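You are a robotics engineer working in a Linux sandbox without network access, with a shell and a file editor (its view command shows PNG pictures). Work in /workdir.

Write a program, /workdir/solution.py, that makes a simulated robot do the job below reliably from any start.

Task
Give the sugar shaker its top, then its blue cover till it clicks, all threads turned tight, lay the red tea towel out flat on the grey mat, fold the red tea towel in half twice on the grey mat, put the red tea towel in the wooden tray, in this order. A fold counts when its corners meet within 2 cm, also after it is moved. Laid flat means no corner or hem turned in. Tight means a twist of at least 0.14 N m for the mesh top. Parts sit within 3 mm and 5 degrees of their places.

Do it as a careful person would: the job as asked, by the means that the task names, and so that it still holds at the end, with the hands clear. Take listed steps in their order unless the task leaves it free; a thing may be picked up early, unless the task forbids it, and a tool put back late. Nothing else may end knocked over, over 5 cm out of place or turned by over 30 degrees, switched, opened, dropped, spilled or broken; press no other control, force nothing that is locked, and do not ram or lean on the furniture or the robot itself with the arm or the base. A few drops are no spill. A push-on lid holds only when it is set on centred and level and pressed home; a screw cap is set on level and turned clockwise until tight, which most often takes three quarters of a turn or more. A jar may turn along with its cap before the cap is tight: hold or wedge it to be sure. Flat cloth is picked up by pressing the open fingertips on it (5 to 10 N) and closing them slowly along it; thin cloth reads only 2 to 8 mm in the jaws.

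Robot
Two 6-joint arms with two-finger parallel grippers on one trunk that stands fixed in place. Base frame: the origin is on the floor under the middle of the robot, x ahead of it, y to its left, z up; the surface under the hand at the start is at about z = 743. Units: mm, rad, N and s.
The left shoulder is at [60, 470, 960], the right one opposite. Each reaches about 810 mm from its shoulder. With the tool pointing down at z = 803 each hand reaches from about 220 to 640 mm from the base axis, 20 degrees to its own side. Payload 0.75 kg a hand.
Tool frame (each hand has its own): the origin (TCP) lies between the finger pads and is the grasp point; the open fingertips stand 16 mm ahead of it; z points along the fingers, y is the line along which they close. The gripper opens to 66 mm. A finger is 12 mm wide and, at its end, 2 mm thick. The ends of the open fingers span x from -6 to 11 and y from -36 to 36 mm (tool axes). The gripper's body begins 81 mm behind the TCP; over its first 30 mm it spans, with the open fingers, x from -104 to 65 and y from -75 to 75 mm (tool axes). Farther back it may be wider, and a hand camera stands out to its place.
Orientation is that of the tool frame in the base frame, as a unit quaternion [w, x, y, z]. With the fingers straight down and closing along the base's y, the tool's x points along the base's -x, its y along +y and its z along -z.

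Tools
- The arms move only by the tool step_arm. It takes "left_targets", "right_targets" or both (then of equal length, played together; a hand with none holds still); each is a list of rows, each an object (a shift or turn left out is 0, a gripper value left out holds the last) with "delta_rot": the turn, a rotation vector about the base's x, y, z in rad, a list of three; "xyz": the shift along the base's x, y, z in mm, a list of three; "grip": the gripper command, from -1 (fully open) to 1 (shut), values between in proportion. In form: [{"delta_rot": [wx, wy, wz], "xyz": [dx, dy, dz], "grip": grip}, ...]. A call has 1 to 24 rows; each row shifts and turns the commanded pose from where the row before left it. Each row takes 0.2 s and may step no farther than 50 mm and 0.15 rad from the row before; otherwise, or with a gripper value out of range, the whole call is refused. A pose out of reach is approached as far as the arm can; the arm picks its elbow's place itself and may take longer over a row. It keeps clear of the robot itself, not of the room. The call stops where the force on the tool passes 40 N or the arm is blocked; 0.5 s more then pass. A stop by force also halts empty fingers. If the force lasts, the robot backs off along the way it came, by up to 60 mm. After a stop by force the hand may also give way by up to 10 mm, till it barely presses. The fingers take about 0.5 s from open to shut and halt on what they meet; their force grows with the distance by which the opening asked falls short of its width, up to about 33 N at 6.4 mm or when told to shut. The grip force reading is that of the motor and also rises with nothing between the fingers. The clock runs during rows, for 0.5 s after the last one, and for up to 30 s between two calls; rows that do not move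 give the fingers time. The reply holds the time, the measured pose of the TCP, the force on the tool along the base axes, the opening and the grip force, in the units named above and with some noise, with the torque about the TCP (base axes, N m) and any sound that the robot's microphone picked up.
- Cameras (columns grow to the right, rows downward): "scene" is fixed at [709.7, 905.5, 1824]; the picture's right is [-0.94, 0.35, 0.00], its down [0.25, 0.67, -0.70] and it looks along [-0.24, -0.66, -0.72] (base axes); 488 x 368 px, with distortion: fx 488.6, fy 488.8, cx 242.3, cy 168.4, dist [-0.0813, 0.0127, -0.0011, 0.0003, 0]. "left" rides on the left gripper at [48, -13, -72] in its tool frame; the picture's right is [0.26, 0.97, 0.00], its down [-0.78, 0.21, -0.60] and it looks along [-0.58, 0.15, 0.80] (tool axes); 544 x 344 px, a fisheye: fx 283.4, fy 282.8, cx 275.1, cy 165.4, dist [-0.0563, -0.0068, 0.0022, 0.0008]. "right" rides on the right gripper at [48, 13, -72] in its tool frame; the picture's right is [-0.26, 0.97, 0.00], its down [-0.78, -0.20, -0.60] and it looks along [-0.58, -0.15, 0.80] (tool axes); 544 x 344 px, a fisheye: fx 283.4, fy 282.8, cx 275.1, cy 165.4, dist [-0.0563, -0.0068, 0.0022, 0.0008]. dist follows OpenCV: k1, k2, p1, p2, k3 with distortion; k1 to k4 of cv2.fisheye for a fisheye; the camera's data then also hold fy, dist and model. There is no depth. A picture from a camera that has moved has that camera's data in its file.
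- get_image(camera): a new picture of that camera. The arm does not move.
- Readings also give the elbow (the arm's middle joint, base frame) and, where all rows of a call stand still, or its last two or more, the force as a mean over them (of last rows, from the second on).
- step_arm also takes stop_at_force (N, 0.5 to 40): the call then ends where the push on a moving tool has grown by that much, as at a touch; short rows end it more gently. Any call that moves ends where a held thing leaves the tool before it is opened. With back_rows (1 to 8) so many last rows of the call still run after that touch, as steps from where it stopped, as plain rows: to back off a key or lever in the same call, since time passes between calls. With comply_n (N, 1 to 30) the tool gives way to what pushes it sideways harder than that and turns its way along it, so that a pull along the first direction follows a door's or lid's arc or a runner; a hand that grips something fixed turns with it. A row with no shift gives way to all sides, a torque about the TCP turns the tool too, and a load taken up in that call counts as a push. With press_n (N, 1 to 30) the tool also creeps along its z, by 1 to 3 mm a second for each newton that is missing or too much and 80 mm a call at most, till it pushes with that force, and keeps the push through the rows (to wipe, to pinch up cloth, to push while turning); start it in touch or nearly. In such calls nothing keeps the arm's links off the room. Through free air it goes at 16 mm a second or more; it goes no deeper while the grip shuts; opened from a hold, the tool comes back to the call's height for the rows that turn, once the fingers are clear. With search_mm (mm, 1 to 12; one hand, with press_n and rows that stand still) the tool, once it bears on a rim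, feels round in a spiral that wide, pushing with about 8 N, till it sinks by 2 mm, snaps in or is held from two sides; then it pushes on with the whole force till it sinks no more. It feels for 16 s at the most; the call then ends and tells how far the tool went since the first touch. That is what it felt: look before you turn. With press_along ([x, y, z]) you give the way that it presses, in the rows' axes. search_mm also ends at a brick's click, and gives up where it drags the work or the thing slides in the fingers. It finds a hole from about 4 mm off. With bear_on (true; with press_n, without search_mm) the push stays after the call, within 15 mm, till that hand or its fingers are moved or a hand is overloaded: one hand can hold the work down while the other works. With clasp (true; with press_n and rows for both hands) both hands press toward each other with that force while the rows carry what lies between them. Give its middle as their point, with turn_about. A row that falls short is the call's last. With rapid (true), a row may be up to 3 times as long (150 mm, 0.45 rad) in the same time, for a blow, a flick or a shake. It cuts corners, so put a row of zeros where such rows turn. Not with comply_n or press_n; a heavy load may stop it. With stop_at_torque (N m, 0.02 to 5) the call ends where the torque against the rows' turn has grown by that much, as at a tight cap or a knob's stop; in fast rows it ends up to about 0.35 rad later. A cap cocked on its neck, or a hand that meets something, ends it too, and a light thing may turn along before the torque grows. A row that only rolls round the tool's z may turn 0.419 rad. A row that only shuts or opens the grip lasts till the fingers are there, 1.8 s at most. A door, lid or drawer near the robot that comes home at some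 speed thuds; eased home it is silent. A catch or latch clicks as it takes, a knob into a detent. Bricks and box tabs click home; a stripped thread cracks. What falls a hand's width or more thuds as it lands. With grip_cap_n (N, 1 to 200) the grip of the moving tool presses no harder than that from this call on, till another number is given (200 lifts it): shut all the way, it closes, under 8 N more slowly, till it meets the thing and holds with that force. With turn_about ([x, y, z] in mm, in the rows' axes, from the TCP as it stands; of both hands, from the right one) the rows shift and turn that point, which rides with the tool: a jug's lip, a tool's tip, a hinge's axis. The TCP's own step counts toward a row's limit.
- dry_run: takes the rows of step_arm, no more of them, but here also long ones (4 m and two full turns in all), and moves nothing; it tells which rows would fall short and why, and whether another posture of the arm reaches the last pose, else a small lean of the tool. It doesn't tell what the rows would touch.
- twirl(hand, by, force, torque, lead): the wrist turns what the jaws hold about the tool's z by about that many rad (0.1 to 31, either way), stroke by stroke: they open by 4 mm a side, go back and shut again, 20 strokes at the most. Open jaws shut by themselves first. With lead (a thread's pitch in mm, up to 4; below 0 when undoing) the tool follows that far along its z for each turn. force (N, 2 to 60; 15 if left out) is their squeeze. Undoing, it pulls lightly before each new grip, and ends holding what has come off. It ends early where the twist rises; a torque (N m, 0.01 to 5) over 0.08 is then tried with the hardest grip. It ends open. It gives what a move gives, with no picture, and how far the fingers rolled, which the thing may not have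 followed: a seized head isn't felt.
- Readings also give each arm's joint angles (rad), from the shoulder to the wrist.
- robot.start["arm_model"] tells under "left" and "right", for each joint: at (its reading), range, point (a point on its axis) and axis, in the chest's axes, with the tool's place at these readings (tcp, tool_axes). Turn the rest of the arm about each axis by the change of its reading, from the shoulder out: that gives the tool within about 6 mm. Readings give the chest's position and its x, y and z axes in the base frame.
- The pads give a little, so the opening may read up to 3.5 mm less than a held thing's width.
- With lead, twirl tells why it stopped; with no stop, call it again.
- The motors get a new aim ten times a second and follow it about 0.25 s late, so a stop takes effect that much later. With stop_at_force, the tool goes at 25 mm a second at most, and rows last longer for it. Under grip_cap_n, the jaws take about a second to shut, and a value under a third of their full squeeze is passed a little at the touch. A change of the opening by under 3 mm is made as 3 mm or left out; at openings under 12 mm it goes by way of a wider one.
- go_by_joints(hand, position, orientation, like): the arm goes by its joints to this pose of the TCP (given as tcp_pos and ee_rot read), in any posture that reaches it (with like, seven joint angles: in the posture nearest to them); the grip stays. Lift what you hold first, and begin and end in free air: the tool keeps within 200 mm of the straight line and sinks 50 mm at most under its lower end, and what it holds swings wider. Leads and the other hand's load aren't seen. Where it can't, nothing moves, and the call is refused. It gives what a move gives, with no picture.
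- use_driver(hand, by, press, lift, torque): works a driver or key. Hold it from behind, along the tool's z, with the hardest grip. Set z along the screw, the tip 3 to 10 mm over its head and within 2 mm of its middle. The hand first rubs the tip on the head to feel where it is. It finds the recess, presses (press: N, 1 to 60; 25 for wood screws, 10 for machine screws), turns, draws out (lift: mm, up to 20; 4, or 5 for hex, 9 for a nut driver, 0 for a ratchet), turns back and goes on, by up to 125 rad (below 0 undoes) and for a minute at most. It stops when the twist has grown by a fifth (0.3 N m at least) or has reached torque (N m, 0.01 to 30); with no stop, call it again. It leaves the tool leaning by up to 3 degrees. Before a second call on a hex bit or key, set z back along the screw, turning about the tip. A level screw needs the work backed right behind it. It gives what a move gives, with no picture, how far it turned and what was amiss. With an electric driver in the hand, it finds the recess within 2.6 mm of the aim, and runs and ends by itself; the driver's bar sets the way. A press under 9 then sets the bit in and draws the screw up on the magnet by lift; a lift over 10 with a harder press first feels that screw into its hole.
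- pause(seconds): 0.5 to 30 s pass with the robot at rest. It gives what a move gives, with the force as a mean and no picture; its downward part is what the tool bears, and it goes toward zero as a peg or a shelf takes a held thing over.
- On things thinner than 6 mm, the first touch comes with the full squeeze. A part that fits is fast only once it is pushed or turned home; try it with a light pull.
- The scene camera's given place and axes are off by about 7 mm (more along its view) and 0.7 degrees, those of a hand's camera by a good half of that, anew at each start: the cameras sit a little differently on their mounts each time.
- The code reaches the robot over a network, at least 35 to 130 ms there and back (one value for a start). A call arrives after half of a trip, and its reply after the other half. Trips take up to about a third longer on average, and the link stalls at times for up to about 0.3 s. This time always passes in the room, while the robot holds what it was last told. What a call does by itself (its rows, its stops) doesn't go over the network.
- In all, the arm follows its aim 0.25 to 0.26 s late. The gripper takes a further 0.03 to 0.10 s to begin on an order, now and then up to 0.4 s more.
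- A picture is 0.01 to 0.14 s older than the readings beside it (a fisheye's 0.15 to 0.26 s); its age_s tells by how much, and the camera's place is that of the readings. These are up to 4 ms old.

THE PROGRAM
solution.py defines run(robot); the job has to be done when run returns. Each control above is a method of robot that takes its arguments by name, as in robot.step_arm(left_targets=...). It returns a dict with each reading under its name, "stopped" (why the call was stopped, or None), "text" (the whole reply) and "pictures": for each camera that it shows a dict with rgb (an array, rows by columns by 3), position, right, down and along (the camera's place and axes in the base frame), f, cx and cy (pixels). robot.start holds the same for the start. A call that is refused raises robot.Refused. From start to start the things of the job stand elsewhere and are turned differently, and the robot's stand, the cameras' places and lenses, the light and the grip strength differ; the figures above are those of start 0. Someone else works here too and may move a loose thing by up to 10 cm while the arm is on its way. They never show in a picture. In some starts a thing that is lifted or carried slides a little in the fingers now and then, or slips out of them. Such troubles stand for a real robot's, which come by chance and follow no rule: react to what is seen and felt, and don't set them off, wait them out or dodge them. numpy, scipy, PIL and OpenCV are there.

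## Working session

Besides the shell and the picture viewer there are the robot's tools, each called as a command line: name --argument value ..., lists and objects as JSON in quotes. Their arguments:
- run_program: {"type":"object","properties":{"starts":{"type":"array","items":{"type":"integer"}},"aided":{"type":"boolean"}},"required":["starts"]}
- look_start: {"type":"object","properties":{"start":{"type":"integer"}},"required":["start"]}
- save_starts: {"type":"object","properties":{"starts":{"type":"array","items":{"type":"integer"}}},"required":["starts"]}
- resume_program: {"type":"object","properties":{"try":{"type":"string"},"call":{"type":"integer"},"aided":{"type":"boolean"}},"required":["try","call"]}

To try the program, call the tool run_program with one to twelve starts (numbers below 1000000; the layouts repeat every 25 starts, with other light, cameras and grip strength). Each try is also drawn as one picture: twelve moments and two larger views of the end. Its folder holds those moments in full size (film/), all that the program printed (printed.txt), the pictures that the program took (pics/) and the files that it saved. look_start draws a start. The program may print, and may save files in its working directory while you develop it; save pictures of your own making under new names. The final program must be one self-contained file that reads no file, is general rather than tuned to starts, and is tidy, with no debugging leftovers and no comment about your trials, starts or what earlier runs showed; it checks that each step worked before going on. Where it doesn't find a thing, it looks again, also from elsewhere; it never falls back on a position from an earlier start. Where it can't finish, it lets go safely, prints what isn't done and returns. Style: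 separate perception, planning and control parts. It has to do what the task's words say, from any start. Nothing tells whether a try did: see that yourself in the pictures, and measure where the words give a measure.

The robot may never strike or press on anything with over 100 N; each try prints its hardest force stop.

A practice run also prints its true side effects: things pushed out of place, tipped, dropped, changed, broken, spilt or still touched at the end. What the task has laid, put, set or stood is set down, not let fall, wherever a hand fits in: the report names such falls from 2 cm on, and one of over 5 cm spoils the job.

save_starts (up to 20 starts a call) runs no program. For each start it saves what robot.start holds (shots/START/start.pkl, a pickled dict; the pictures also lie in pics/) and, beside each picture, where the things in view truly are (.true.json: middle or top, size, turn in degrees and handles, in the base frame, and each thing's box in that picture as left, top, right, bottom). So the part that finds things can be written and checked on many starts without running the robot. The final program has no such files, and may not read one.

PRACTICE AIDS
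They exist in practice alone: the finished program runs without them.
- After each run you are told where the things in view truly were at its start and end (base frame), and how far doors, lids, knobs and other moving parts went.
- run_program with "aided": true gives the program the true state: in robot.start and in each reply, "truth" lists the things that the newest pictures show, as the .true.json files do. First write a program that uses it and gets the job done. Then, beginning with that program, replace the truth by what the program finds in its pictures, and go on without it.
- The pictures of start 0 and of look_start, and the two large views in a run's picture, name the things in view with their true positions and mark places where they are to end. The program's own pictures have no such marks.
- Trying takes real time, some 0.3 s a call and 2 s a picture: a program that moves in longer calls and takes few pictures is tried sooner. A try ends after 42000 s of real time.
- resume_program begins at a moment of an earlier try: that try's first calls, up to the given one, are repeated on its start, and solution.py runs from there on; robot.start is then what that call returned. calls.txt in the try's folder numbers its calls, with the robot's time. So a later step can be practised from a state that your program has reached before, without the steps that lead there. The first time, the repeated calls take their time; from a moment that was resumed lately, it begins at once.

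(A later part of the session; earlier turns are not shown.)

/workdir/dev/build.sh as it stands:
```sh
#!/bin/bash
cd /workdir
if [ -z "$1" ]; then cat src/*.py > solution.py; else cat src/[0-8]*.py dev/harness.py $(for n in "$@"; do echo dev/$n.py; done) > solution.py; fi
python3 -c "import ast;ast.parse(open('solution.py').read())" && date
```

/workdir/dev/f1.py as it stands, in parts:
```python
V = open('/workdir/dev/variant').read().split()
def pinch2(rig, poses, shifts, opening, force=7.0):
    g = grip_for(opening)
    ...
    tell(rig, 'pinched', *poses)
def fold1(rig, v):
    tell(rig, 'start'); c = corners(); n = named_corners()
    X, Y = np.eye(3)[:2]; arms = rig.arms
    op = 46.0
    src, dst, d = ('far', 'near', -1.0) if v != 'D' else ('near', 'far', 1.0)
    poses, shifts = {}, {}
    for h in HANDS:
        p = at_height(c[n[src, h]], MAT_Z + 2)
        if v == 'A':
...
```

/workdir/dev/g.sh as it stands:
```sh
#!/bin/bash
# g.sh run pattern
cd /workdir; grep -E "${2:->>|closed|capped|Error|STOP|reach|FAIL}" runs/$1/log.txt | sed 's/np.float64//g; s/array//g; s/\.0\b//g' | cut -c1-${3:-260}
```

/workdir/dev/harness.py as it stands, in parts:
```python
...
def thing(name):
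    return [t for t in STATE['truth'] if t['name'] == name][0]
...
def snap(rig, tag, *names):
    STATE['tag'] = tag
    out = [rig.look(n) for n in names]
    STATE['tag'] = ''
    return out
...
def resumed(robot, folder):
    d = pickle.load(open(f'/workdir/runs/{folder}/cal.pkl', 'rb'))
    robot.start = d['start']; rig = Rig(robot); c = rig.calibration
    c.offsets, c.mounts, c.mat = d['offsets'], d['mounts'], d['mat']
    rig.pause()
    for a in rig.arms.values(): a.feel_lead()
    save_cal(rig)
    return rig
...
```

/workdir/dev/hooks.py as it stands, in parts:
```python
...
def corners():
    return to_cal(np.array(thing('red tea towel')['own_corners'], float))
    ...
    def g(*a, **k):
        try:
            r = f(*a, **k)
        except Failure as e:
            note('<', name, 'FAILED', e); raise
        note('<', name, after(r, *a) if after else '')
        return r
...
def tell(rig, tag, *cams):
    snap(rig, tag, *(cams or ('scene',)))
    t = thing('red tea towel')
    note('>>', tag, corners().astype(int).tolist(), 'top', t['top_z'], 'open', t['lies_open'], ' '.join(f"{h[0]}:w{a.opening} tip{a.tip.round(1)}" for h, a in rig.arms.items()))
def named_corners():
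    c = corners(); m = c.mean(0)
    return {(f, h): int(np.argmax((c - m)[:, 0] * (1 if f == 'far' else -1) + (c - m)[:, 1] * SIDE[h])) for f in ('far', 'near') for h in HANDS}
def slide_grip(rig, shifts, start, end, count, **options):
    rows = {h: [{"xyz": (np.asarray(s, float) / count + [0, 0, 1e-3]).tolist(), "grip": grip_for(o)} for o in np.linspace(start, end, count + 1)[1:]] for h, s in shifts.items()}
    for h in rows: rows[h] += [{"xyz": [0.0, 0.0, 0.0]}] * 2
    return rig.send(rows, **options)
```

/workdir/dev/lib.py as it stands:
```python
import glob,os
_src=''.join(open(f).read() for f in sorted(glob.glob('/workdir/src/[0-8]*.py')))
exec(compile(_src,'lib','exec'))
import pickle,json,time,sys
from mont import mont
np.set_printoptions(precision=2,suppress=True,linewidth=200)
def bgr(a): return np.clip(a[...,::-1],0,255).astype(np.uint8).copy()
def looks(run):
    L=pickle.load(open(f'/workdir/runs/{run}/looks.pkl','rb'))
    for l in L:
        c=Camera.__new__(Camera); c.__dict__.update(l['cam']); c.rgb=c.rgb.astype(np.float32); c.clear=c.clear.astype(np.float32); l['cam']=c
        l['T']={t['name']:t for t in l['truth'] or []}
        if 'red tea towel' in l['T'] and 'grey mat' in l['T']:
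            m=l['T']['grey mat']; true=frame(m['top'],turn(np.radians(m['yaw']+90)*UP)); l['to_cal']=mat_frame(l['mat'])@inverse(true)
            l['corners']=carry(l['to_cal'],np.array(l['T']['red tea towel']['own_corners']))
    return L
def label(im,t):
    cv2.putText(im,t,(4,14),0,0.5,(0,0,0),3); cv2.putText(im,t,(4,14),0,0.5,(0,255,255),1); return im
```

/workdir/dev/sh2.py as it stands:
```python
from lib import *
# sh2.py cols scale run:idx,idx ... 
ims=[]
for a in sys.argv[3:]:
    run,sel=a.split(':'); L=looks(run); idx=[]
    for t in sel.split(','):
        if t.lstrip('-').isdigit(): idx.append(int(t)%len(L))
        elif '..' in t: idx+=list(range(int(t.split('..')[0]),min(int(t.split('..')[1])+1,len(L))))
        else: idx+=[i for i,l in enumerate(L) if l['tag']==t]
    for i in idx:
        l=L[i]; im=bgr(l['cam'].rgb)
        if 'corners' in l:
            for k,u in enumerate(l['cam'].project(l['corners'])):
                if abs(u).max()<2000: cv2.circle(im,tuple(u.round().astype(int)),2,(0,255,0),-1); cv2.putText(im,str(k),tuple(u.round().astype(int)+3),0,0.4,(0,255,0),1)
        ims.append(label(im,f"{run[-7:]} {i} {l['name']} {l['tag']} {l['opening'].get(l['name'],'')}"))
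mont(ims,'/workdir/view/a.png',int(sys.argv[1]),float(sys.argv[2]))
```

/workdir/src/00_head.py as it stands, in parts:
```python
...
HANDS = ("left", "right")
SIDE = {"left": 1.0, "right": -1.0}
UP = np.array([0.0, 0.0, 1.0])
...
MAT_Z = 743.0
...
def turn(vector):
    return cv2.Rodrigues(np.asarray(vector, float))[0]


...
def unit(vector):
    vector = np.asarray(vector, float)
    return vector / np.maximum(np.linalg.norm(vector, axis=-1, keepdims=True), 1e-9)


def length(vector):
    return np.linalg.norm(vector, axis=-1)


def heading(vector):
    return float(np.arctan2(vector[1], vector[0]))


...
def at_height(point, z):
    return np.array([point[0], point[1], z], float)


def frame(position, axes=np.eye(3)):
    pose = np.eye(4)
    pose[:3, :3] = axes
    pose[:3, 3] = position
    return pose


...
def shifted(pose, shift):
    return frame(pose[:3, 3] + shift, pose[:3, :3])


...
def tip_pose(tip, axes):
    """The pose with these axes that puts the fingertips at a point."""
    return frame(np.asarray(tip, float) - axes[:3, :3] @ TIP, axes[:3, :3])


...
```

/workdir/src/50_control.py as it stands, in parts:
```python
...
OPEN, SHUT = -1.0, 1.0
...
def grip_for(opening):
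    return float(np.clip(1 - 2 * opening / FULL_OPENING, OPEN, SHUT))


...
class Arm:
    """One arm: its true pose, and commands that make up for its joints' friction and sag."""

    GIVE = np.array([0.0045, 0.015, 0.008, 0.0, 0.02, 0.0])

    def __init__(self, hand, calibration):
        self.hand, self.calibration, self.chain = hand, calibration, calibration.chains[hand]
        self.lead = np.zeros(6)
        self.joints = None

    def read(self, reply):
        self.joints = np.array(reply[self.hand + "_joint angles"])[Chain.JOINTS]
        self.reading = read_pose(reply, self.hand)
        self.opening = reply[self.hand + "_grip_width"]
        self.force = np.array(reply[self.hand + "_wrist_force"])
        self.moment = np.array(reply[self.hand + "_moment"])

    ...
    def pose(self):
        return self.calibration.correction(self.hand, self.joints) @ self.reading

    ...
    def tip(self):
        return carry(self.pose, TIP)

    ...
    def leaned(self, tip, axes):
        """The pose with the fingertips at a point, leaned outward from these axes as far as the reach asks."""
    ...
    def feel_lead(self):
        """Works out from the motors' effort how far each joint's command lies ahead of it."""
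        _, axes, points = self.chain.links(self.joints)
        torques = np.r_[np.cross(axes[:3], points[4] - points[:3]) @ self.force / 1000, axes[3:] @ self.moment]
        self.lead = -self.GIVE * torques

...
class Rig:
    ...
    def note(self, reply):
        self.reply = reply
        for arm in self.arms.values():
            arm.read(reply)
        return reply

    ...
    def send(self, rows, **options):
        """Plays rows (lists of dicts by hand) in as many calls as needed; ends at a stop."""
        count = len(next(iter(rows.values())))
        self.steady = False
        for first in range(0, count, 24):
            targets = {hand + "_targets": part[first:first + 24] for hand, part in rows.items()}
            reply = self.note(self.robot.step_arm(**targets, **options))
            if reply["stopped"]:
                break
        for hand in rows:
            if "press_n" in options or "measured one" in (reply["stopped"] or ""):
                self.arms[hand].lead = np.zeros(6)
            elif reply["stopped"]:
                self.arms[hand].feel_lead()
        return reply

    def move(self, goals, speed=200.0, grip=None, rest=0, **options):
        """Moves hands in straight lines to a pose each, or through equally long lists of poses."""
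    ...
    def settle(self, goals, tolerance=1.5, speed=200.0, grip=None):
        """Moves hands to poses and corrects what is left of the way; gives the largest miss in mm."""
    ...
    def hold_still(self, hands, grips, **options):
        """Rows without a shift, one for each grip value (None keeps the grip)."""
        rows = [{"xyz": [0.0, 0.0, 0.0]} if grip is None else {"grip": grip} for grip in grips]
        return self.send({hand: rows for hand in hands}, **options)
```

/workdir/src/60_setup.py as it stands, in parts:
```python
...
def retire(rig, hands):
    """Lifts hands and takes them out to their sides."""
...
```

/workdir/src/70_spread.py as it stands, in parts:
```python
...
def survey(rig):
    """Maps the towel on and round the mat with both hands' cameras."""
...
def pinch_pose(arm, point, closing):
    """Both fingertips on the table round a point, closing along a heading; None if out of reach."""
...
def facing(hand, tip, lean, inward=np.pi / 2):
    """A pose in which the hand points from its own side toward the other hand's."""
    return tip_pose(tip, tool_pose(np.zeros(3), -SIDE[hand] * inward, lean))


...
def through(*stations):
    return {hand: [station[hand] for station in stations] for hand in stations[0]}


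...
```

View /workdir/view/a.png

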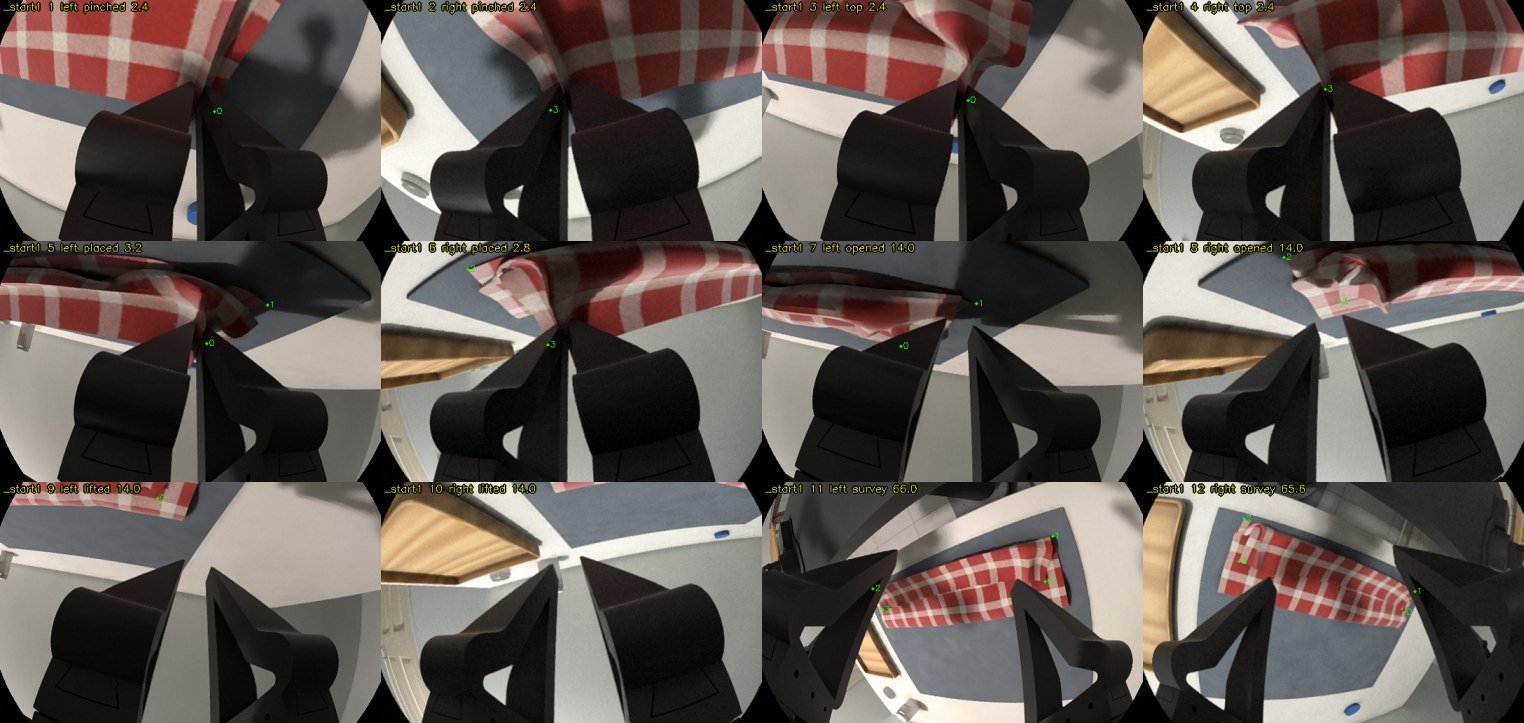

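```bash
cd /workdir; python3 - <<'EOF'
s=open('dev/f1.py').read()
i=s.index('def fold1'); 
head=s[:i].replace("V = open('/workdir/dev/variant').read().split()\n","")
open('dev/hooks.py','a').write("V = open('/workdir/dev/variant').read().split()\n"+head)
EOF
cat > dev/f3.py <<'EOF'
def experiment(robot):
    rig = resumed(robot, '009_start1'); note('variant', V)
    tell(rig, 'start'); c = corners(); n = named_corners()
    X, Y = np.eye(3)[:2]; arms = rig.arms
    op = float(V[0]); poses = {}
    for h in HANDS:
        far, near = c[n['far', h]], c[n['near', h]]; way = unit(at_height(far - near, 0))
        poses[h] = pinch_pose(arms[h], far - 140 * way - SIDE[h] * 13 * Y, heading(way))
    pinch2(rig, poses, {h: np.zeros(3) for h in HANDS}, op)
    a = {h: arms[h].tip for h in HANDS}; ax = {h: arms[h].pose[:3, :3] for h in HANDS}
    def st(x, z, tilt=0.0):
        return {h: tip_pose([x, a[h][1], MAT_Z + z], turn(-Y * tilt) @ ax[h]) for h in HANDS}
    x0 = np.mean([a[h][0] for h in HANDS])
    rig.move(through(st(x0, 60), st(x0 + 20, 160), st(x0 + 60, 160)), speed=120.0, rest=3); tell(rig, 'top', 'scene', 'left', 'right')
    rig.move(through(st(500, 120), st(440, 90), st(390, 50, 0.2), st(340, 18, 0.4)), speed=100.0)
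    rig.settle(st(320, 8, 0.4), speed=80.0, tolerance=3.0); tell(rig, 'placed', 'left', 'right')
    rig.hold_still(HANDS, [grip_for(14)]); tell(rig, 'opened', 'left', 'right')
    rig.move({h: shifted(arms[h].pose, 70 * UP - 25 * X) for h in HANDS}, speed=80.0, rest=2); tell(rig, 'lifted', 'left', 'right')
    survey(rig); tell(rig, 'end'); c = corners(); note('>> GAPS', [(c[n['far', h]] - c[n['near', h]]).round() for h in HANDS])
EOF
echo 46 > dev/variant; dev/build.sh hooks f3
```

```text
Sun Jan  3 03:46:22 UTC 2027
```

resume_program --try "009_start1" --call 142 --aided true

```text
start 1: the program ran to its end; ended at 284 s after 32 calls; force stops 0; side effects: none; picture: runs/014_start1/film.png
truly, at the start (base frame, mm): shaker can middle [684.0, -273.0, 781.0], turned -67.0 degrees; mesh top middle [651.0, -395.0, 750.0], turned -125.0 degrees; blue cover middle [712.0, 243.0, 746.0], turned -71.0 degrees; red tea towel middle [428.0, 441.0, 762.0], its own corners [[390.0, 416.0, 742.0], [424.0, 328.0, 741.0], [496.0, 342.0, 770.0], [512.0, 543.0, 741.0]], 26% lying open; grey mat top [443.0, 40.0, 743.0], turned -90.0 degrees; linen tray top [411.0, -356.0, 745.0], turned -89.0 degrees; tea towel middle [68.0, 1048.0, 913.0], its own corners [[-46.0, 881.0, 911.0], [-41.0, 883.0, 913.0], [-43.0, 890.0, 914.0], [-42.0, 894.0, 916.0]], 26% lying open; wooden tray middle [411.0, -356.0, 752.0], turned -89.0 degrees
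truly, at the end (base frame, mm): shaker can middle [684.0, -273.0, 781.0], turned -67.0 degrees; mesh top middle [651.0, -395.0, 750.0], turned -125.0 degrees; blue cover middle [712.0, 243.0, 746.0], turned -71.0 degrees; red tea towel middle [382.0, 35.0, 745.0], its own corners [[445.0, 241.0, 747.0], [440.0, 243.0, 744.0], [439.0, -172.0, 750.0], [436.0, -171.0, 757.0]], 51% lying open; grey mat top [443.0, 40.0, 743.0], turned -90.0 degrees; linen tray top [411.0, -356.0, 745.0], turned -89.0 degrees; wooden tray middle [411.0, -356.0, 752.0], turned -89.0 degrees
```

```bash
cd /workdir/dev; ./g.sh 014_start1; python3 sh2.py 4 0.7 014_start1:pinched,top,placed,opened,lifted,survey
```

```text
[2 247s] >> start [[576, 247, 747], [311, 241, 744], [292, -154, 744], [574, -163, 755]] top 757 open 0.97 l:w65.6 tip[292.6 210.8 930.2] r:w66 tip[ 293.  -116.6  930.6]
[9 264s] closed [(2.4, 30.1), (2.4, 30.3)]
[10 266s] capped [(2.4, 30), (2.4, 30.2)]
[13 267s] >> pinched [[560, 249, 746], [327, 247, 744], [316, -162, 744], [555, -160, 755]] top 761 open 0.89 l:w2.4 tip[439.3 228.5 745. ] r:w2.4 tip[ 438.5 -143.9  745.8]
[17 270s] >> top [[498, 246, 765], [490, 245, 768], [487, -161, 760], [502, -159, 766]] top 906 open 0.11 l:w2.4 tip[493.7 231.7 890.2] r:w2.4 tip[ 491.1 -149.1  887. ]
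[21 275s] >> placed [[442, 248, 746], [437, 250, 744], [444, -164, 750], [440, -163, 757]] top 765 open 0.5 l:w2.4 tip[319.4 228.1 750.1] r:w2.4 tip[ 319.4 -144.7  749.1]
[25 278s] >> opened [[442, 248, 747], [437, 250, 744], [444, -164, 750], [440, -163, 757]] top 760 open 0.51 l:w14.4 tip[318.6 227.2 750.3] r:w14.4 tip[ 319.2 -144.9  748.6]
[28 280s] >> lifted [[442, 248, 747], [437, 250, 744], [444, -164, 750], [440, -163, 757]] top 757 open 0.51 l:w14.4 tip[291.8 231.1 815.9] r:w14.4 tip[ 292.9 -145.2  817.4]
[32 284s] >> end [[442, 248, 747], [437, 250, 744], [444, -164, 750], [440, -163, 757]] top 757 open 0.51 l:w65.6 tip[292.1 211.5 929. ] r:w66 tip[ 292.2 -116.1  929.7]
[32 284s] >> GAPS [([ 5., -2.,  3.]), ([-3.,  1.,  7.])]
```

View /workdir/view/a.png

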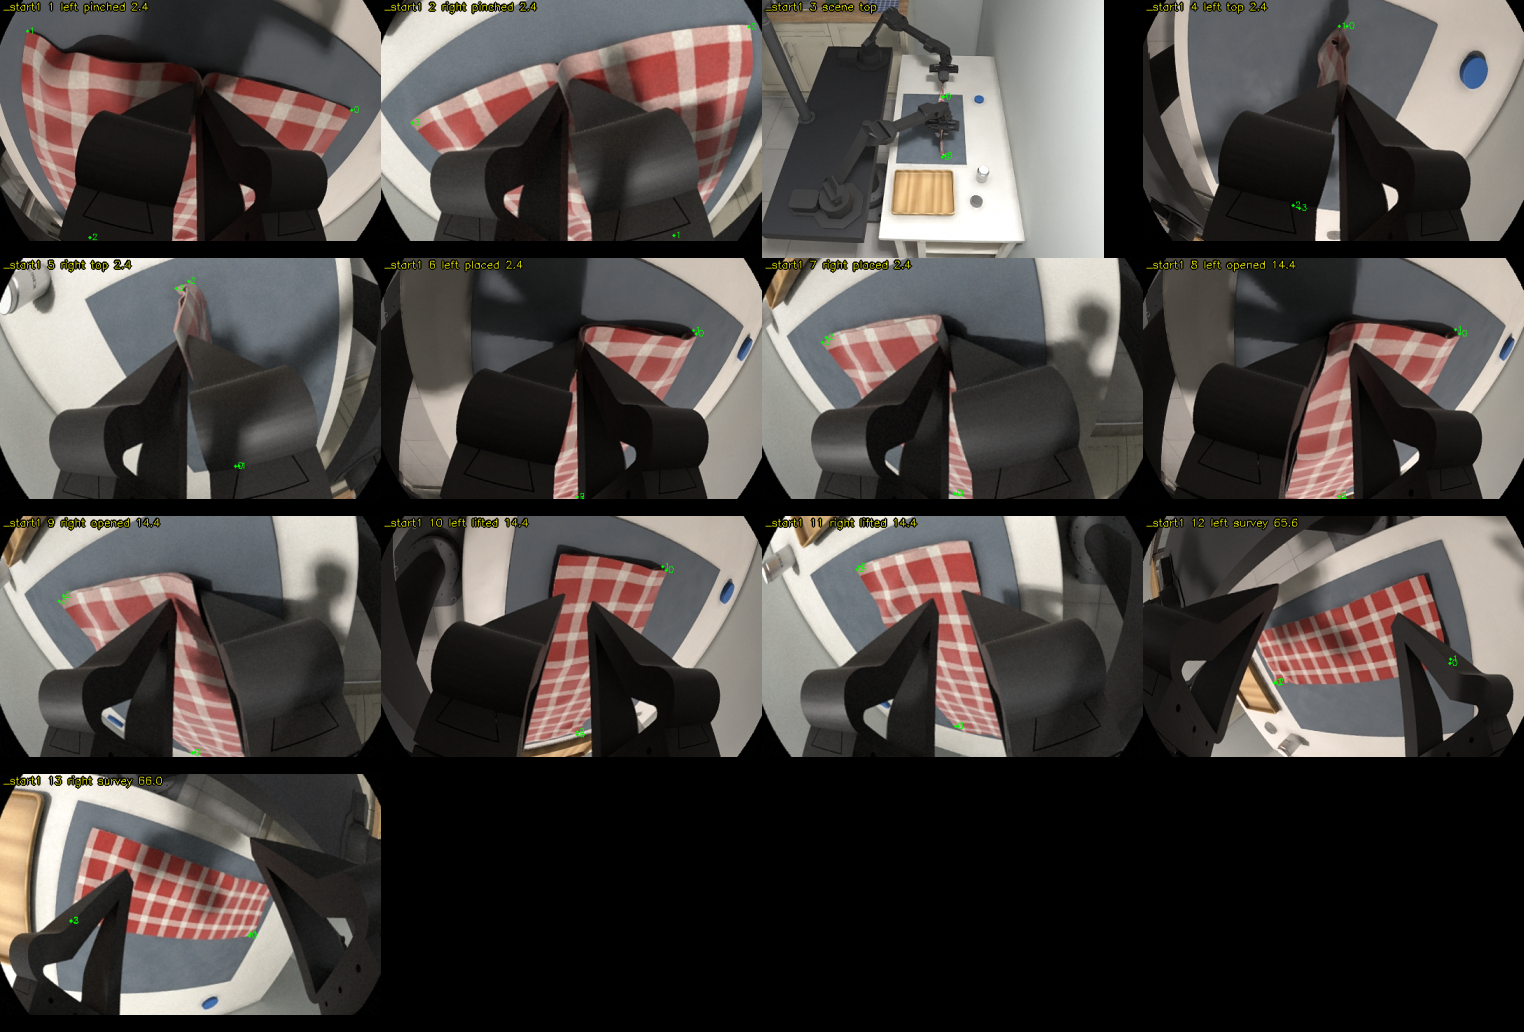

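```bash
cd /workdir; head -2 runs/014_start1/calls.txt; tail -2 runs/014_start1/calls.txt; cat > dev/f4.py <<'EOF'
def spread4(): 
    c = corners(); return max(length(a - b) for a in c for b in c).round(1)
def experiment(robot):
    rig = resumed(robot, '009_start1'); note('variant', V)
    tell(rig, 'start'); c = corners()
    X, Y = np.eye(3)[:2]; arms = rig.arms; h = 'right'; arm = arms[h]
    retire(rig, ['left'])
    op, force, inset = map(float, V[:3])
    le, ri = c[c[:, 1] > c[:, 1].mean()].mean(0), c[c[:, 1] < c[:, 1].mean()].mean(0); way = unit(at_height(le - ri, 0))
    pose = pinch_pose(arm, (le + ri) / 2 - inset * X, heading(way))
    pinch2(rig, {h: shifted(pose, 2 * UP)}, {h: np.zeros(3)}, op, force)
    a = arm.tip; ax = arm.pose[:3, :3]
    def st(y, z, tilt=0.0):
        return {h: arm.leaned([a[0], a[1] + y, MAT_Z + z], frame(a, turn(X * tilt) @ ax))}
    rig.move(through(st(0, 60), st(0, 235)), speed=100.0, rest=3)
    rig.move({'left': facing('left', [a[0] + 150, a[1] + 230, 930], 1.0, 2.0)}, rest=3); tell(rig, 'top', 'scene', 'left', 'right')
    rig.move(through(st(60, 225), st(50, 190), st(-10, 150), st(-80, 80, 0.2), st(-140, 22, 0.4)), speed=100.0)
    rig.settle(st(-160, 10, 0.4), speed=80.0, tolerance=3.0); tell(rig, 'placed', 'left', 'right'); note('>> spread', spread4())
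    rig.hold_still([h], [grip_for(18)]); tell(rig, 'opened', 'left', 'right')
    rig.move({h: shifted(arm.pose, 70 * UP - 25 * Y)}, speed=80.0, rest=2); tell(rig, 'lifted', 'left', 'right')
    survey(rig); tell(rig, 'end'); note('>> spread', spread4())
EOF
echo 54 9 50 > dev/variant; dev/build.sh hooks f4
```

```text
1 1.6 s step_arm
2 2.7 s pause
173 283.8 s get_image
174 283.9 s get_image
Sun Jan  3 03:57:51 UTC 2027
```

resume_program --try "014_start1" --call 174 --aided true

```text
start 1: the program ran to its end; ended at 330 s after 32 calls; force stops 0; side effects: none; picture: runs/015_start1/film.png
truly, at the start (base frame, mm): shaker can middle [684.0, -273.0, 781.0], turned -67.0 degrees; mesh top middle [651.0, -395.0, 750.0], turned -125.0 degrees; blue cover middle [712.0, 243.0, 746.0], turned -71.0 degrees; red tea towel middle [428.0, 441.0, 762.0], its own corners [[390.0, 416.0, 742.0], [424.0, 328.0, 741.0], [496.0, 342.0, 770.0], [512.0, 543.0, 741.0]], 26% lying open; grey mat top [443.0, 40.0, 743.0], turned -90.0 degrees; linen tray top [411.0, -356.0, 745.0], turned -89.0 degrees; tea towel middle [68.0, 1048.0, 913.0], its own corners [[-46.0, 881.0, 911.0], [-41.0, 883.0, 913.0], [-43.0, 890.0, 914.0], [-42.0, 894.0, 916.0]], 26% lying open; wooden tray middle [411.0, -356.0, 752.0], turned -89.0 degrees
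truly, at the end (base frame, mm): shaker can middle [684.0, -273.0, 781.0], turned -67.0 degrees; mesh top middle [651.0, -395.0, 750.0], turned -125.0 degrees; blue cover middle [712.0, 243.0, 746.0], turned -71.0 degrees; red tea towel middle [385.0, -7.0, 758.0], its own corners [[488.0, 55.0, 744.0], [344.0, 119.0, 744.0], [390.0, -7.0, 744.0], [464.0, 58.0, 744.0]], 28% lying open; grey mat top [443.0, 40.0, 743.0], turned -90.0 degrees; linen tray top [411.0, -356.0, 745.0], turned -89.0 degrees; wooden tray middle [411.0, -356.0, 752.0], turned -89.0 degrees
```

```bash
cd /workdir/dev; ./g.sh 015_start1; python3 sh2.py 4 0.7 015_start1:pinched,top,placed,opened,lifted,survey
```

```text
[2 285s] >> start [[442, 248, 747], [437, 250, 744], [444, -164, 750], [440, -163, 757]] top 757 open 0.51 l:w65.6 tip[292.2 211.3 929. ] r:w66 tip[ 292.1 -116.1  929.6]
[8 302s] closed [(2.4, 4.7)]
[9 304s] capped [(2, 26.6)]
[11 305s] >> pinched [[445, 234, 748], [435, 247, 744], [443, -145, 750], [440, -143, 757]] top 782 open 0.46 l:w65.6 tip[ 335.9  598.8 1002.5] r:w2 tip[399.9  45.1 748. ]
[16 313s] >> top [[447, 54, 761], [398, 142, 744], [393, -68, 748], [440, 11, 758]] top 964 open 0.17 l:w65.6 tip[551.5 274.8 927.7] r:w2 tip[392.6  35.7 949.5]
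[21 321s] >> placed [[487, 62, 744], [342, 123, 747], [391, 0, 744], [463, 64, 744]] top 792 open 0.27 l:w65.6 tip[551.4 274.6 927.7] r:w2 tip[ 399.3 -116.2  752.6]
[21 321s] >> spread 157.6
[25 323s] >> opened [[488, 63, 744], [343, 124, 744], [391, 0, 744], [464, 65, 744]] top 791 open 0.28 l:w65.6 tip[551.4 274.6 927.7] r:w18 tip[ 399.3 -117.   752. ]
[28 326s] >> lifted [[488, 63, 744], [343, 124, 744], [391, 0, 744], [464, 65, 744]] top 791 open 0.28 l:w65.6 tip[551.4 274.6 927.7] r:w18 tip[ 401.3 -140.9  821.3]
[32 330s] >> end [[488, 63, 744], [343, 124, 744], [391, 0, 744], [464, 65, 744]] top 791 open 0.28 l:w65.6 tip[290.7 210.2 930.1] r:w66 tip[ 290.9 -116.5  931.2]
[32 330s] >> spread 157.6
```

View /workdir/view/a.png

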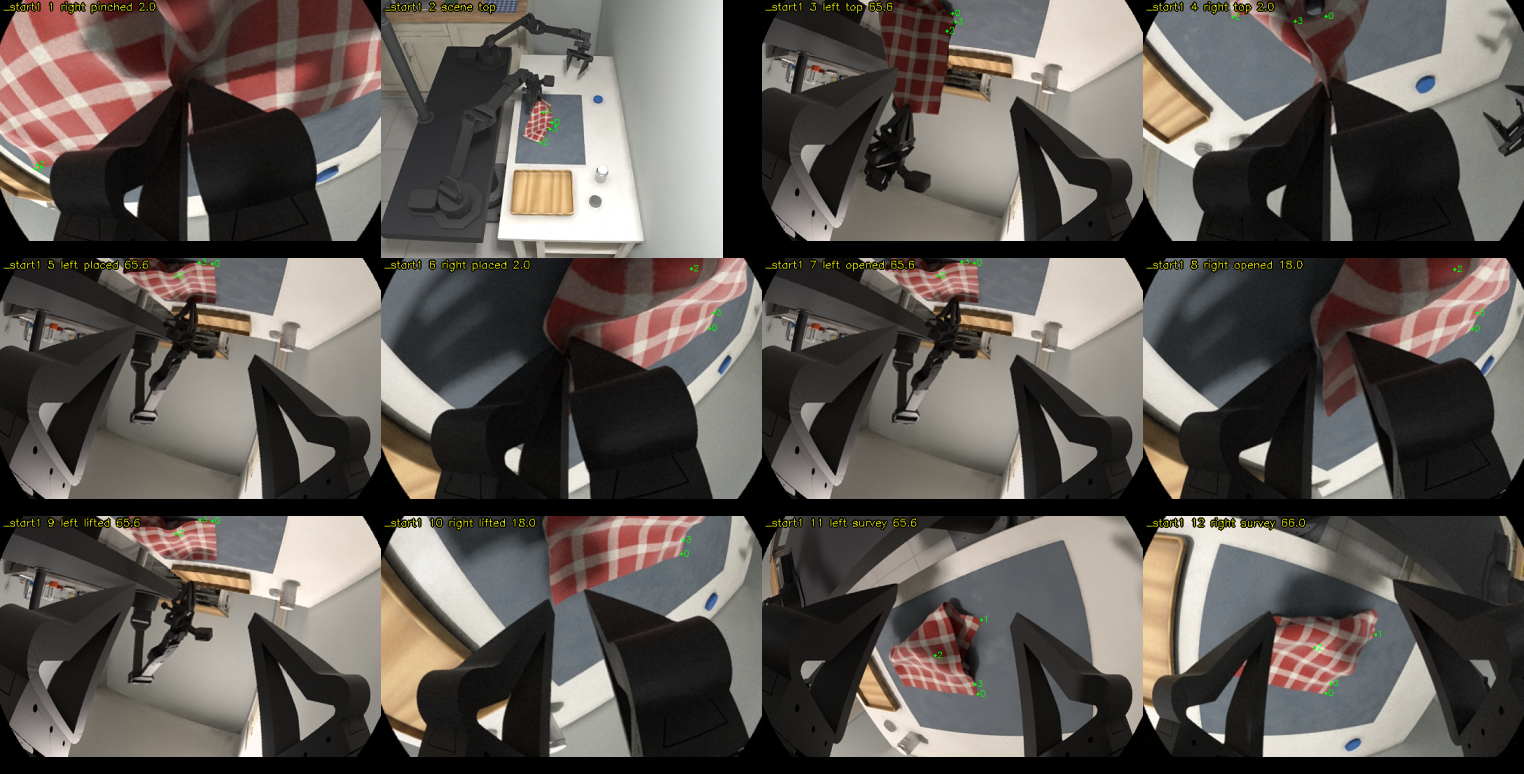

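```bash
cd /workdir; cat > dev/f5.py <<'EOF'
def experiment(robot):
    rig = resumed(robot, '009_start1'); note('variant', V)
    tell(rig, 'start'); c0 = c = corners()
    X, Y = np.eye(3)[:2]; arms = rig.arms; h = 'right'; arm = arms[h]
    retire(rig, ['left'])
    for op, force, inset in [(50, 7, 122), (64, 7, 122), (64, 7, 105), (64, 7, 88), (64, 16, 88), (64, 7, 70), (64, 20, 70), (64, 20, 20)]:
        c = corners()
        le, ri = c[c[:, 1] > c[:, 1].mean()].mean(0), c[c[:, 1] < c[:, 1].mean()].mean(0); way = unit(at_height(le - ri, 0))
        poses = {h: shifted(pinch_pose(arm, (le + ri) / 2 - inset * X, heading(way)), 2 * UP)}
        rig.move({h: shifted(p, 35 * UP) for h, p in poses.items()}, grip=grip_for(op))
        rig.settle({h: shifted(p, 15 * UP) for h, p in poses.items()}, speed=80.0, tolerance=3.0)
        rig.move(poses, speed=60.0)
        rig.hold_still(list(poses), [None] * 3, press_n=force)
        slide_grip(rig, {h: np.zeros(3)}, op, 0, 10, press_n=force); w = arm.opening
        rig.hold_still(list(poses), [grip_for(w + 5), SHUT, None])
        rig.move({'left': facing('left', [arm.tip[0] + 60, arm.tip[1] + 170, 800], 0.6, 1.9)}, rest=3)
        snap(rig, f'p', 'left', 'right')
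        note('>> PINCH', op, force, inset, 'w', w, arm.opening, rig.reply[h + '_grasp_force'], 'moved', (corners() - c)[:, :2].round().tolist(), thing('red tea towel')['top_z'])
        slide_grip(rig, {h: np.zeros(3)}, 0, op, 6, press_n=3.0)
        rig.move({h: shifted(arms[h].pose, 45 * UP)}, speed=120.0)
        snap(rig, 'after', 'scene'); note('>>   AFTER', (corners() - c0)[:, :2].round().tolist(), thing('red tea towel')['top_z'])
EOF
dev/build.sh hooks f5
```

```text
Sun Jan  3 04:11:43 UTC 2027
```

resume_program --try "014_start1" --call 174 --aided true

```text
start 1: the program ran to its end; ended at 465 s after 111 calls; force stops 0; side effects: none; picture: runs/016_start1/film.png
truly, at the start (base frame, mm): shaker can middle [684.0, -273.0, 781.0], turned -67.0 degrees; mesh top middle [651.0, -395.0, 750.0], turned -125.0 degrees; blue cover middle [712.0, 243.0, 746.0], turned -71.0 degrees; red tea towel middle [428.0, 441.0, 762.0], its own corners [[390.0, 416.0, 742.0], [424.0, 328.0, 741.0], [496.0, 342.0, 770.0], [512.0, 543.0, 741.0]], 26% lying open; grey mat top [443.0, 40.0, 743.0], turned -90.0 degrees; linen tray top [411.0, -356.0, 745.0], turned -89.0 degrees; tea towel middle [68.0, 1048.0, 913.0], its own corners [[-46.0, 881.0, 911.0], [-41.0, 883.0, 913.0], [-43.0, 890.0, 914.0], [-42.0, 894.0, 916.0]], 26% lying open; wooden tray middle [411.0, -356.0, 752.0], turned -89.0 degrees
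truly, at the end (base frame, mm): shaker can middle [684.0, -273.0, 781.0], turned -67.0 degrees; mesh top middle [651.0, -395.0, 750.0], turned -125.0 degrees; blue cover middle [712.0, 243.0, 746.0], turned -71.0 degrees; red tea towel middle [363.0, 24.0, 748.0], its own corners [[403.0, 206.0, 748.0], [391.0, 222.0, 744.0], [417.0, -156.0, 750.0], [415.0, -151.0, 756.0]], 44% lying open; grey mat top [443.0, 40.0, 743.0], turned -90.0 degrees; linen tray top [411.0, -356.0, 745.0], turned -89.0 degrees; wooden tray middle [411.0, -356.0, 752.0], turned -89.0 degrees
```

```bash
cd /workdir/dev; ./g.sh 016_start1; python3 sh2.py 4 0.7 016_start1:p
```

```text
[2 285s] >> start [[442, 248, 747], [437, 250, 744], [444, -164, 750], [440, -163, 757]] top 757 open 0.51 l:w65.6 tip[292.2 211.3 929. ] r:w66 tip[ 292.1 -116.1  929.6]
[12 304s] >> PINCH 50 7 122 w 2 2 30.1 moved [[-16, -3], [-13, -1], [-13, 12], [-14, 12]] 762
[16 309s] >>   AFTER [[-16, 1], [-14, 4], [-14, 11], [-14, 12]] 763
[26 324s] >> PINCH 64 7 122 w 1.6 1.6 29.9 moved [[-33, -17], [-33, -16], [-1, -4], [-1, -4]] 768
[30 329s] >>   AFTER [[-41, -4], [-38, -1], [-14, 8], [-14, 10]] 763
[40 345s] >> PINCH 64 7 105 w 2 2.4 23.8 moved [[-2, -2], [-3, -1], [-7, 9], [-7, 9]] 771
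[44 350s] >>   AFTER [[-41, -5], [-39, -2], [-19, 10], [-19, 12]] 765
[49 358s]    . step_arm {'press_n': 7} [12] 21.4s r p[330.4, 36.4, 760.9] F[0.8, 4.7, 5.7] M[-0.14, 0.15, -0.03] w12.8 g0 stopped in row 8 (right hand): the held thing left the tool; the commanded pose is now the measured one STOP:stopped in row 8 (right hand)
[53 362s] >> PINCH 64 7 88 w 12.8 2.8 29.8 moved [[-15, -9], [-15, -6], [-2, 4], [-2, 4]] 770
[57 368s] >>   AFTER [[-54, -7], [-52, -3], [-22, 10], [-22, 11]] 765
[67 392s] >> PINCH 64 16 88 w 4 3.2 14.2 moved [[-3, -0], [-3, -0], [-3, 4], [-3, 6]] 772
[71 397s] >>   AFTER [[-53, -7], [-51, -3], [-21, 8], [-21, 10]] 766
[80 413s] >> PINCH 64 7 70 w 4 3.6 18.1 moved [[-15, -16], [-15, -13], [-0, 3], [-1, 4]] 768
[84 418s] >>   AFTER [[-62, -11], [-60, -9], [-22, 4], [-23, 6]] 769
[94 436s] >> PINCH 64 20 70 w 4 3.6 23.4 moved [[-3, -3], [-3, -1], [-4, 9], [-4, 10]] 768
[98 442s] >>   AFTER [[-62, -11], [-60, -8], [-24, 5], [-25, 7]] 768
[107 460s] >> PINCH 64 20 20 w 4.4 3.2 19.8 moved [[17, -23], [7, -12], [5, 21], [7, 24]] 779
[111 465s] >>   AFTER [[-41, -36], [-49, -22], [-22, 16], [-21, 20]] 776
```

View /workdir/view/a.png

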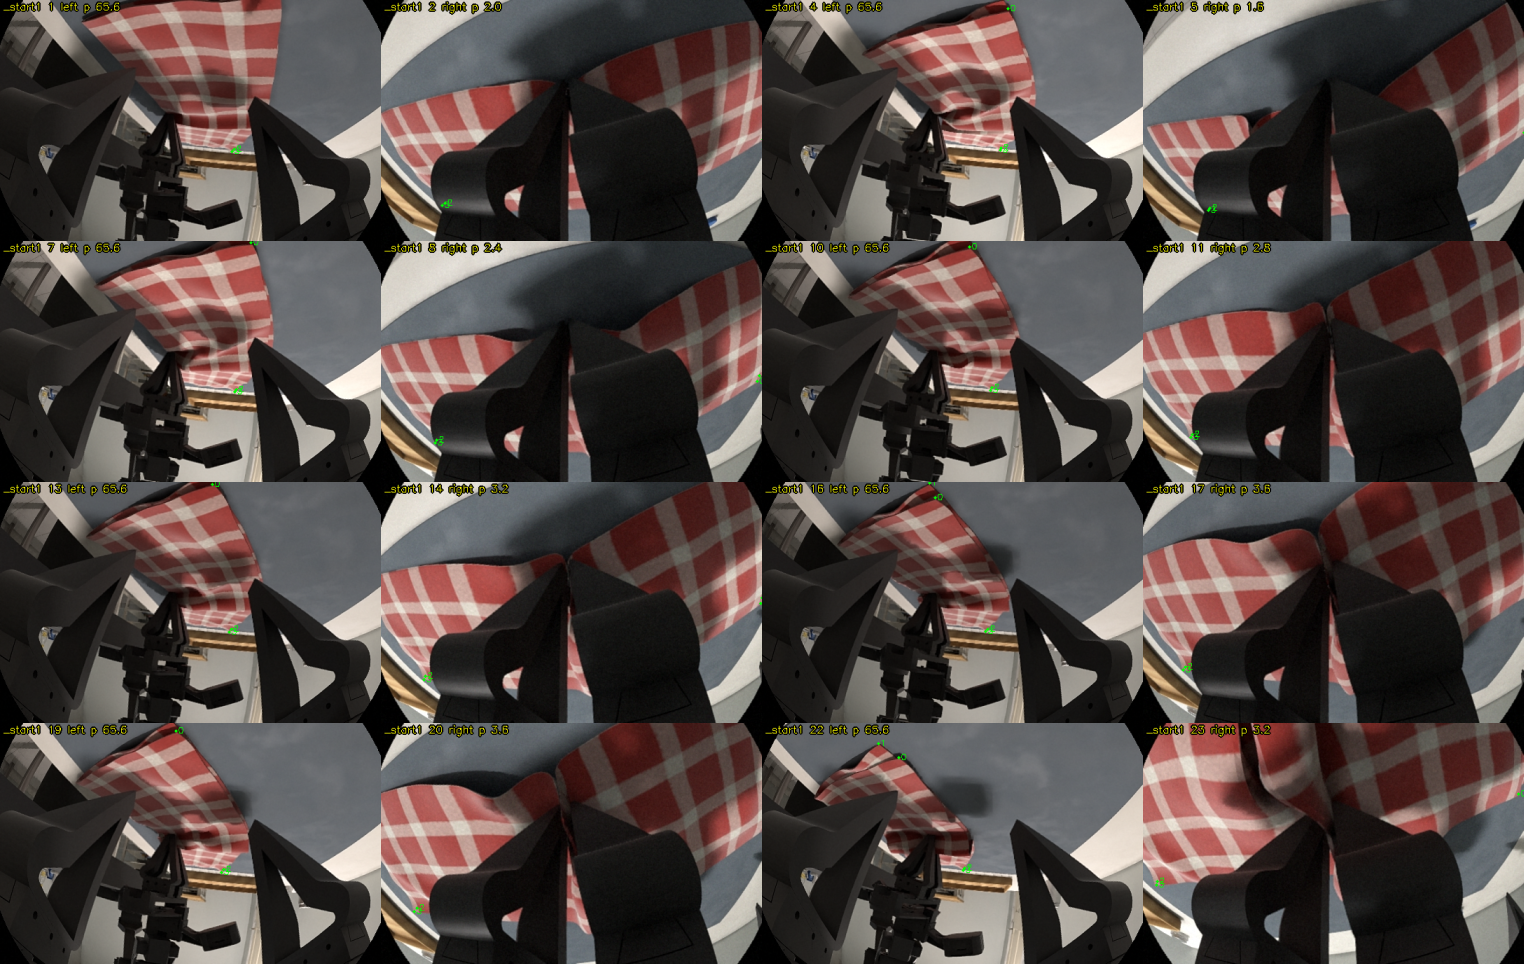

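```bash
cd /workdir; cat > dev/f4.py <<'EOF'
def spread4(): 
    c = corners(); return max(length(a - b) for a in c for b in c).round(1)
def experiment(robot):
    rig = resumed(robot, '009_start1'); note('variant', V)
    tell(rig, 'start'); c = corners()
    X, Y = np.eye(3)[:2]; arms = rig.arms; h = 'right'; arm = arms[h]
    op, force, inset = map(float, V[:3])
    le, ri = c[c[:, 1] > c[:, 1].mean()].mean(0), c[c[:, 1] < c[:, 1].mean()].mean(0); way = unit(at_height(le - ri, 0))
    pose = shifted(pinch_pose(arm, (le + ri) / 2 - inset * X, heading(way)), 2 * UP)
    rig.move({'left': facing('left', [420, 330, 860], 0.9, 1.57), h: shifted(pose, 40 * UP)}, grip=grip_for(op))
    rig.settle({h: shifted(pose, 15 * UP)}, tolerance=2.5, speed=120.0)
    rig.move({h: pose}, speed=60.0)
    rig.hold_still([h], [None] * 3, press_n=force)
    slide_grip(rig, {h: np.zeros(3)}, op, 0, 12, press_n=force); w = arm.opening
    rig.hold_still([h], [grip_for(w + 4), SHUT, None]); note('closed', w, arm.opening, rig.reply[h + '_grasp_force'])
    tell(rig, 'pinched', h); note('>> moved', (corners() - c)[:, :2].round().tolist())
    a = arm.tip; ax = arm.pose[:3, :3]
    def st(y, z, tilt=0.0):
        return {h: arm.leaned([a[0], a[1] + y, MAT_Z + z], frame(a, turn(X * tilt) @ ax))}
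    rig.move(st(0, 80), speed=100.0, rest=2); tell(rig, 'top', 'left', 'right')
    rig.move(st(0, 235), speed=100.0, rest=3); tell(rig, 'top', 'left', 'right')
    if spread4() > 70: return
    rig.move(through(st(60, 225), st(50, 190), st(-10, 150), st(-80, 80, 0.2), st(-140, 22, 0.4)), speed=100.0)
    rig.settle(st(-160, 10, 0.4), speed=80.0, tolerance=3.0); tell(rig, 'placed', 'right'); note('>> spread', spread4())
    rig.hold_still([h], [grip_for(18)])
    rig.move({h: shifted(arm.pose, 70 * UP - 25 * Y)}, speed=80.0, rest=2)
    survey(rig); tell(rig, 'end'); note('>> spread', spread4())
EOF
echo 65 18 60 > dev/variant; dev/build.sh hooks f4
```

```text
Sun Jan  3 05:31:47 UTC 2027
```

resume_program --try "014_start1" --call 174 --aided true

```text
start 1: the program ran to its end; ended at 314 s after 16 calls; force stops 0; side effects: red towel is still touched; picture: runs/017_start1/film.png
truly, at the start (base frame, mm): shaker can middle [684.0, -273.0, 781.0], turned -67.0 degrees; mesh top middle [651.0, -395.0, 750.0], turned -125.0 degrees; blue cover middle [712.0, 243.0, 746.0], turned -71.0 degrees; red tea towel middle [428.0, 441.0, 762.0], its own corners [[390.0, 416.0, 742.0], [424.0, 328.0, 741.0], [496.0, 342.0, 770.0], [512.0, 543.0, 741.0]], 26% lying open; grey mat top [443.0, 40.0, 743.0], turned -90.0 degrees; linen tray top [411.0, -356.0, 745.0], turned -89.0 degrees; tea towel middle [68.0, 1048.0, 913.0], its own corners [[-46.0, 881.0, 911.0], [-41.0, 883.0, 913.0], [-43.0, 890.0, 914.0], [-42.0, 894.0, 916.0]], 26% lying open; wooden tray middle [411.0, -356.0, 752.0], turned -89.0 degrees
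truly, at the end (base frame, mm): shaker can middle [684.0, -273.0, 781.0], turned -67.0 degrees; mesh top middle [651.0, -395.0, 750.0], turned -125.0 degrees; blue cover middle [712.0, 243.0, 746.0], turned -71.0 degrees; red tea towel middle [385.0, 44.0, 888.0], its own corners [[453.0, 70.0, 803.0], [439.0, 62.0, 791.0], [404.0, 38.0, 760.0], [390.0, 31.0, 781.0]], 10% lying open; grey mat top [443.0, 40.0, 743.0], turned -90.0 degrees; linen tray top [411.0, -356.0, 745.0], turned -89.0 degrees
```

```bash
cd /workdir/dev; R=$(ls ../runs | tail -1); echo $R; ./g.sh $R; python3 sh2.py 4 0.7 $R:pinched,top,placed,survey
```

```text
017_start1
[2 285s] >> start [[442, 248, 747], [437, 250, 744], [444, -164, 750], [440, -163, 757]] top 757 open 0.51 l:w65.6 tip[292.2 211.3 929. ] r:w66 tip[ 292.1 -116.1  929.6]
[8 307s] closed 4.4 6.8 6.9
[10 308s] >> pinched [[443, 232, 747], [438, 235, 744], [432, -144, 748], [434, -128, 757]] top 775 open 0.44 l:w65.6 tip[420.  330.1 856.5] r:w6.8 tip[394.4  52.9 747.7]
[10 308s] >> moved [[1, -16], [1, -15], [-11, 20], [-7, 35]]
[13 310s] >> top [[446, 205, 747], [441, 207, 744], [435, -146, 749], [435, -130, 757]] top 794 open 0.42 l:w65.6 tip[420.  330.1 856.5] r:w6.4 tip[385.5  35.8 777.7]
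[16 314s] >> top [[453, 80, 804], [439, 74, 792], [404, 48, 760], [391, 40, 781]] top 989 open 0.1 l:w65.6 tip[420.  330.1 856.5] r:w6.4 tip[392.6  51.6 977.5]
```

View /workdir/view/a.png

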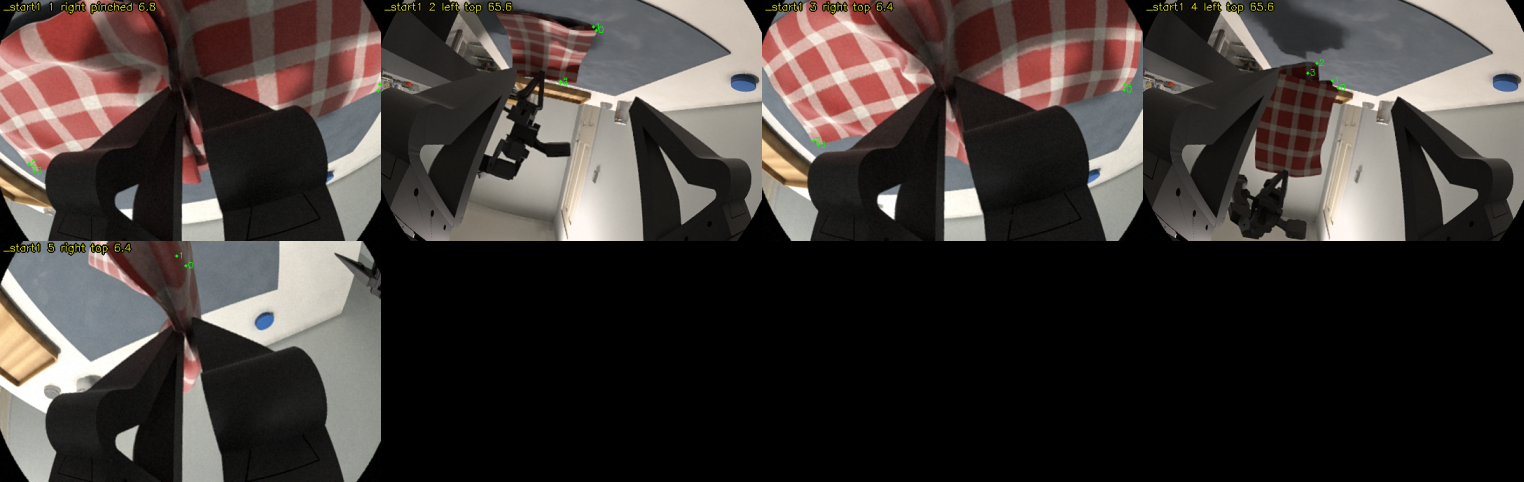

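```bash
cd /workdir; python3 - <<'EOF'
s=open('src/50_control.py').read()
s=s.replace('''            if "press_n" in options or "measured one" in (reply["stopped"] or ""):
                self.arms[hand].lead = np.zeros(6)
            elif reply["stopped"]:
                self.arms[hand].feel_lead()''','''            if "measured one" in (reply["stopped"] or ""):
                self.arms[hand].lead = np.zeros(6)
            elif reply["stopped"] or "press_n" in options:
                self.arms[hand].feel_lead()''')
s=s.replace("GIVE = np.array([0.0045, 0.015, 0.008, 0.0, 0.02, 0.0])","GIVE = np.array([0.003, 0.0075, 0.005, 0.0, 0.01, 0.0])")
open('src/50_control.py','w').write(s)
s=open('dev/f4.py').read()
s=s.replace("if spread4() > 70: return","if spread4() > 110: return").replace("rig.move(st(0, 235), speed=100.0, rest=3)","rig.move(st(0, 150), speed=100.0, rest=2); tell(rig, 'top', 'left', 'right')\n    rig.move(st(0, 260), speed=100.0, rest=3)")
s=s.replace("st(60, 225), st(50, 190)","st(70, 260), st(60, 215)").replace("facing('left', [420, 330, 860], 0.9, 1.57)","facing('left', [500, 330, 900], 1.0, 1.9)")
open('dev/f4.py','w').write(s)
EOF
echo 48 8 108 > dev/variant; dev/build.sh hooks f4
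cat > dev/last.sh <<'EOF'
#!/bin/bash
# last.sh tags [cols scale]
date; cd /workdir/dev; R=$(ls ../runs | tail -1); echo $R; ./g.sh $R; python3 sh2.py ${2:-4} ${3:-0.7} $R:$1
EOF
chmod +x dev/last.sh
```

```text
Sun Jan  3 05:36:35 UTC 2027
```

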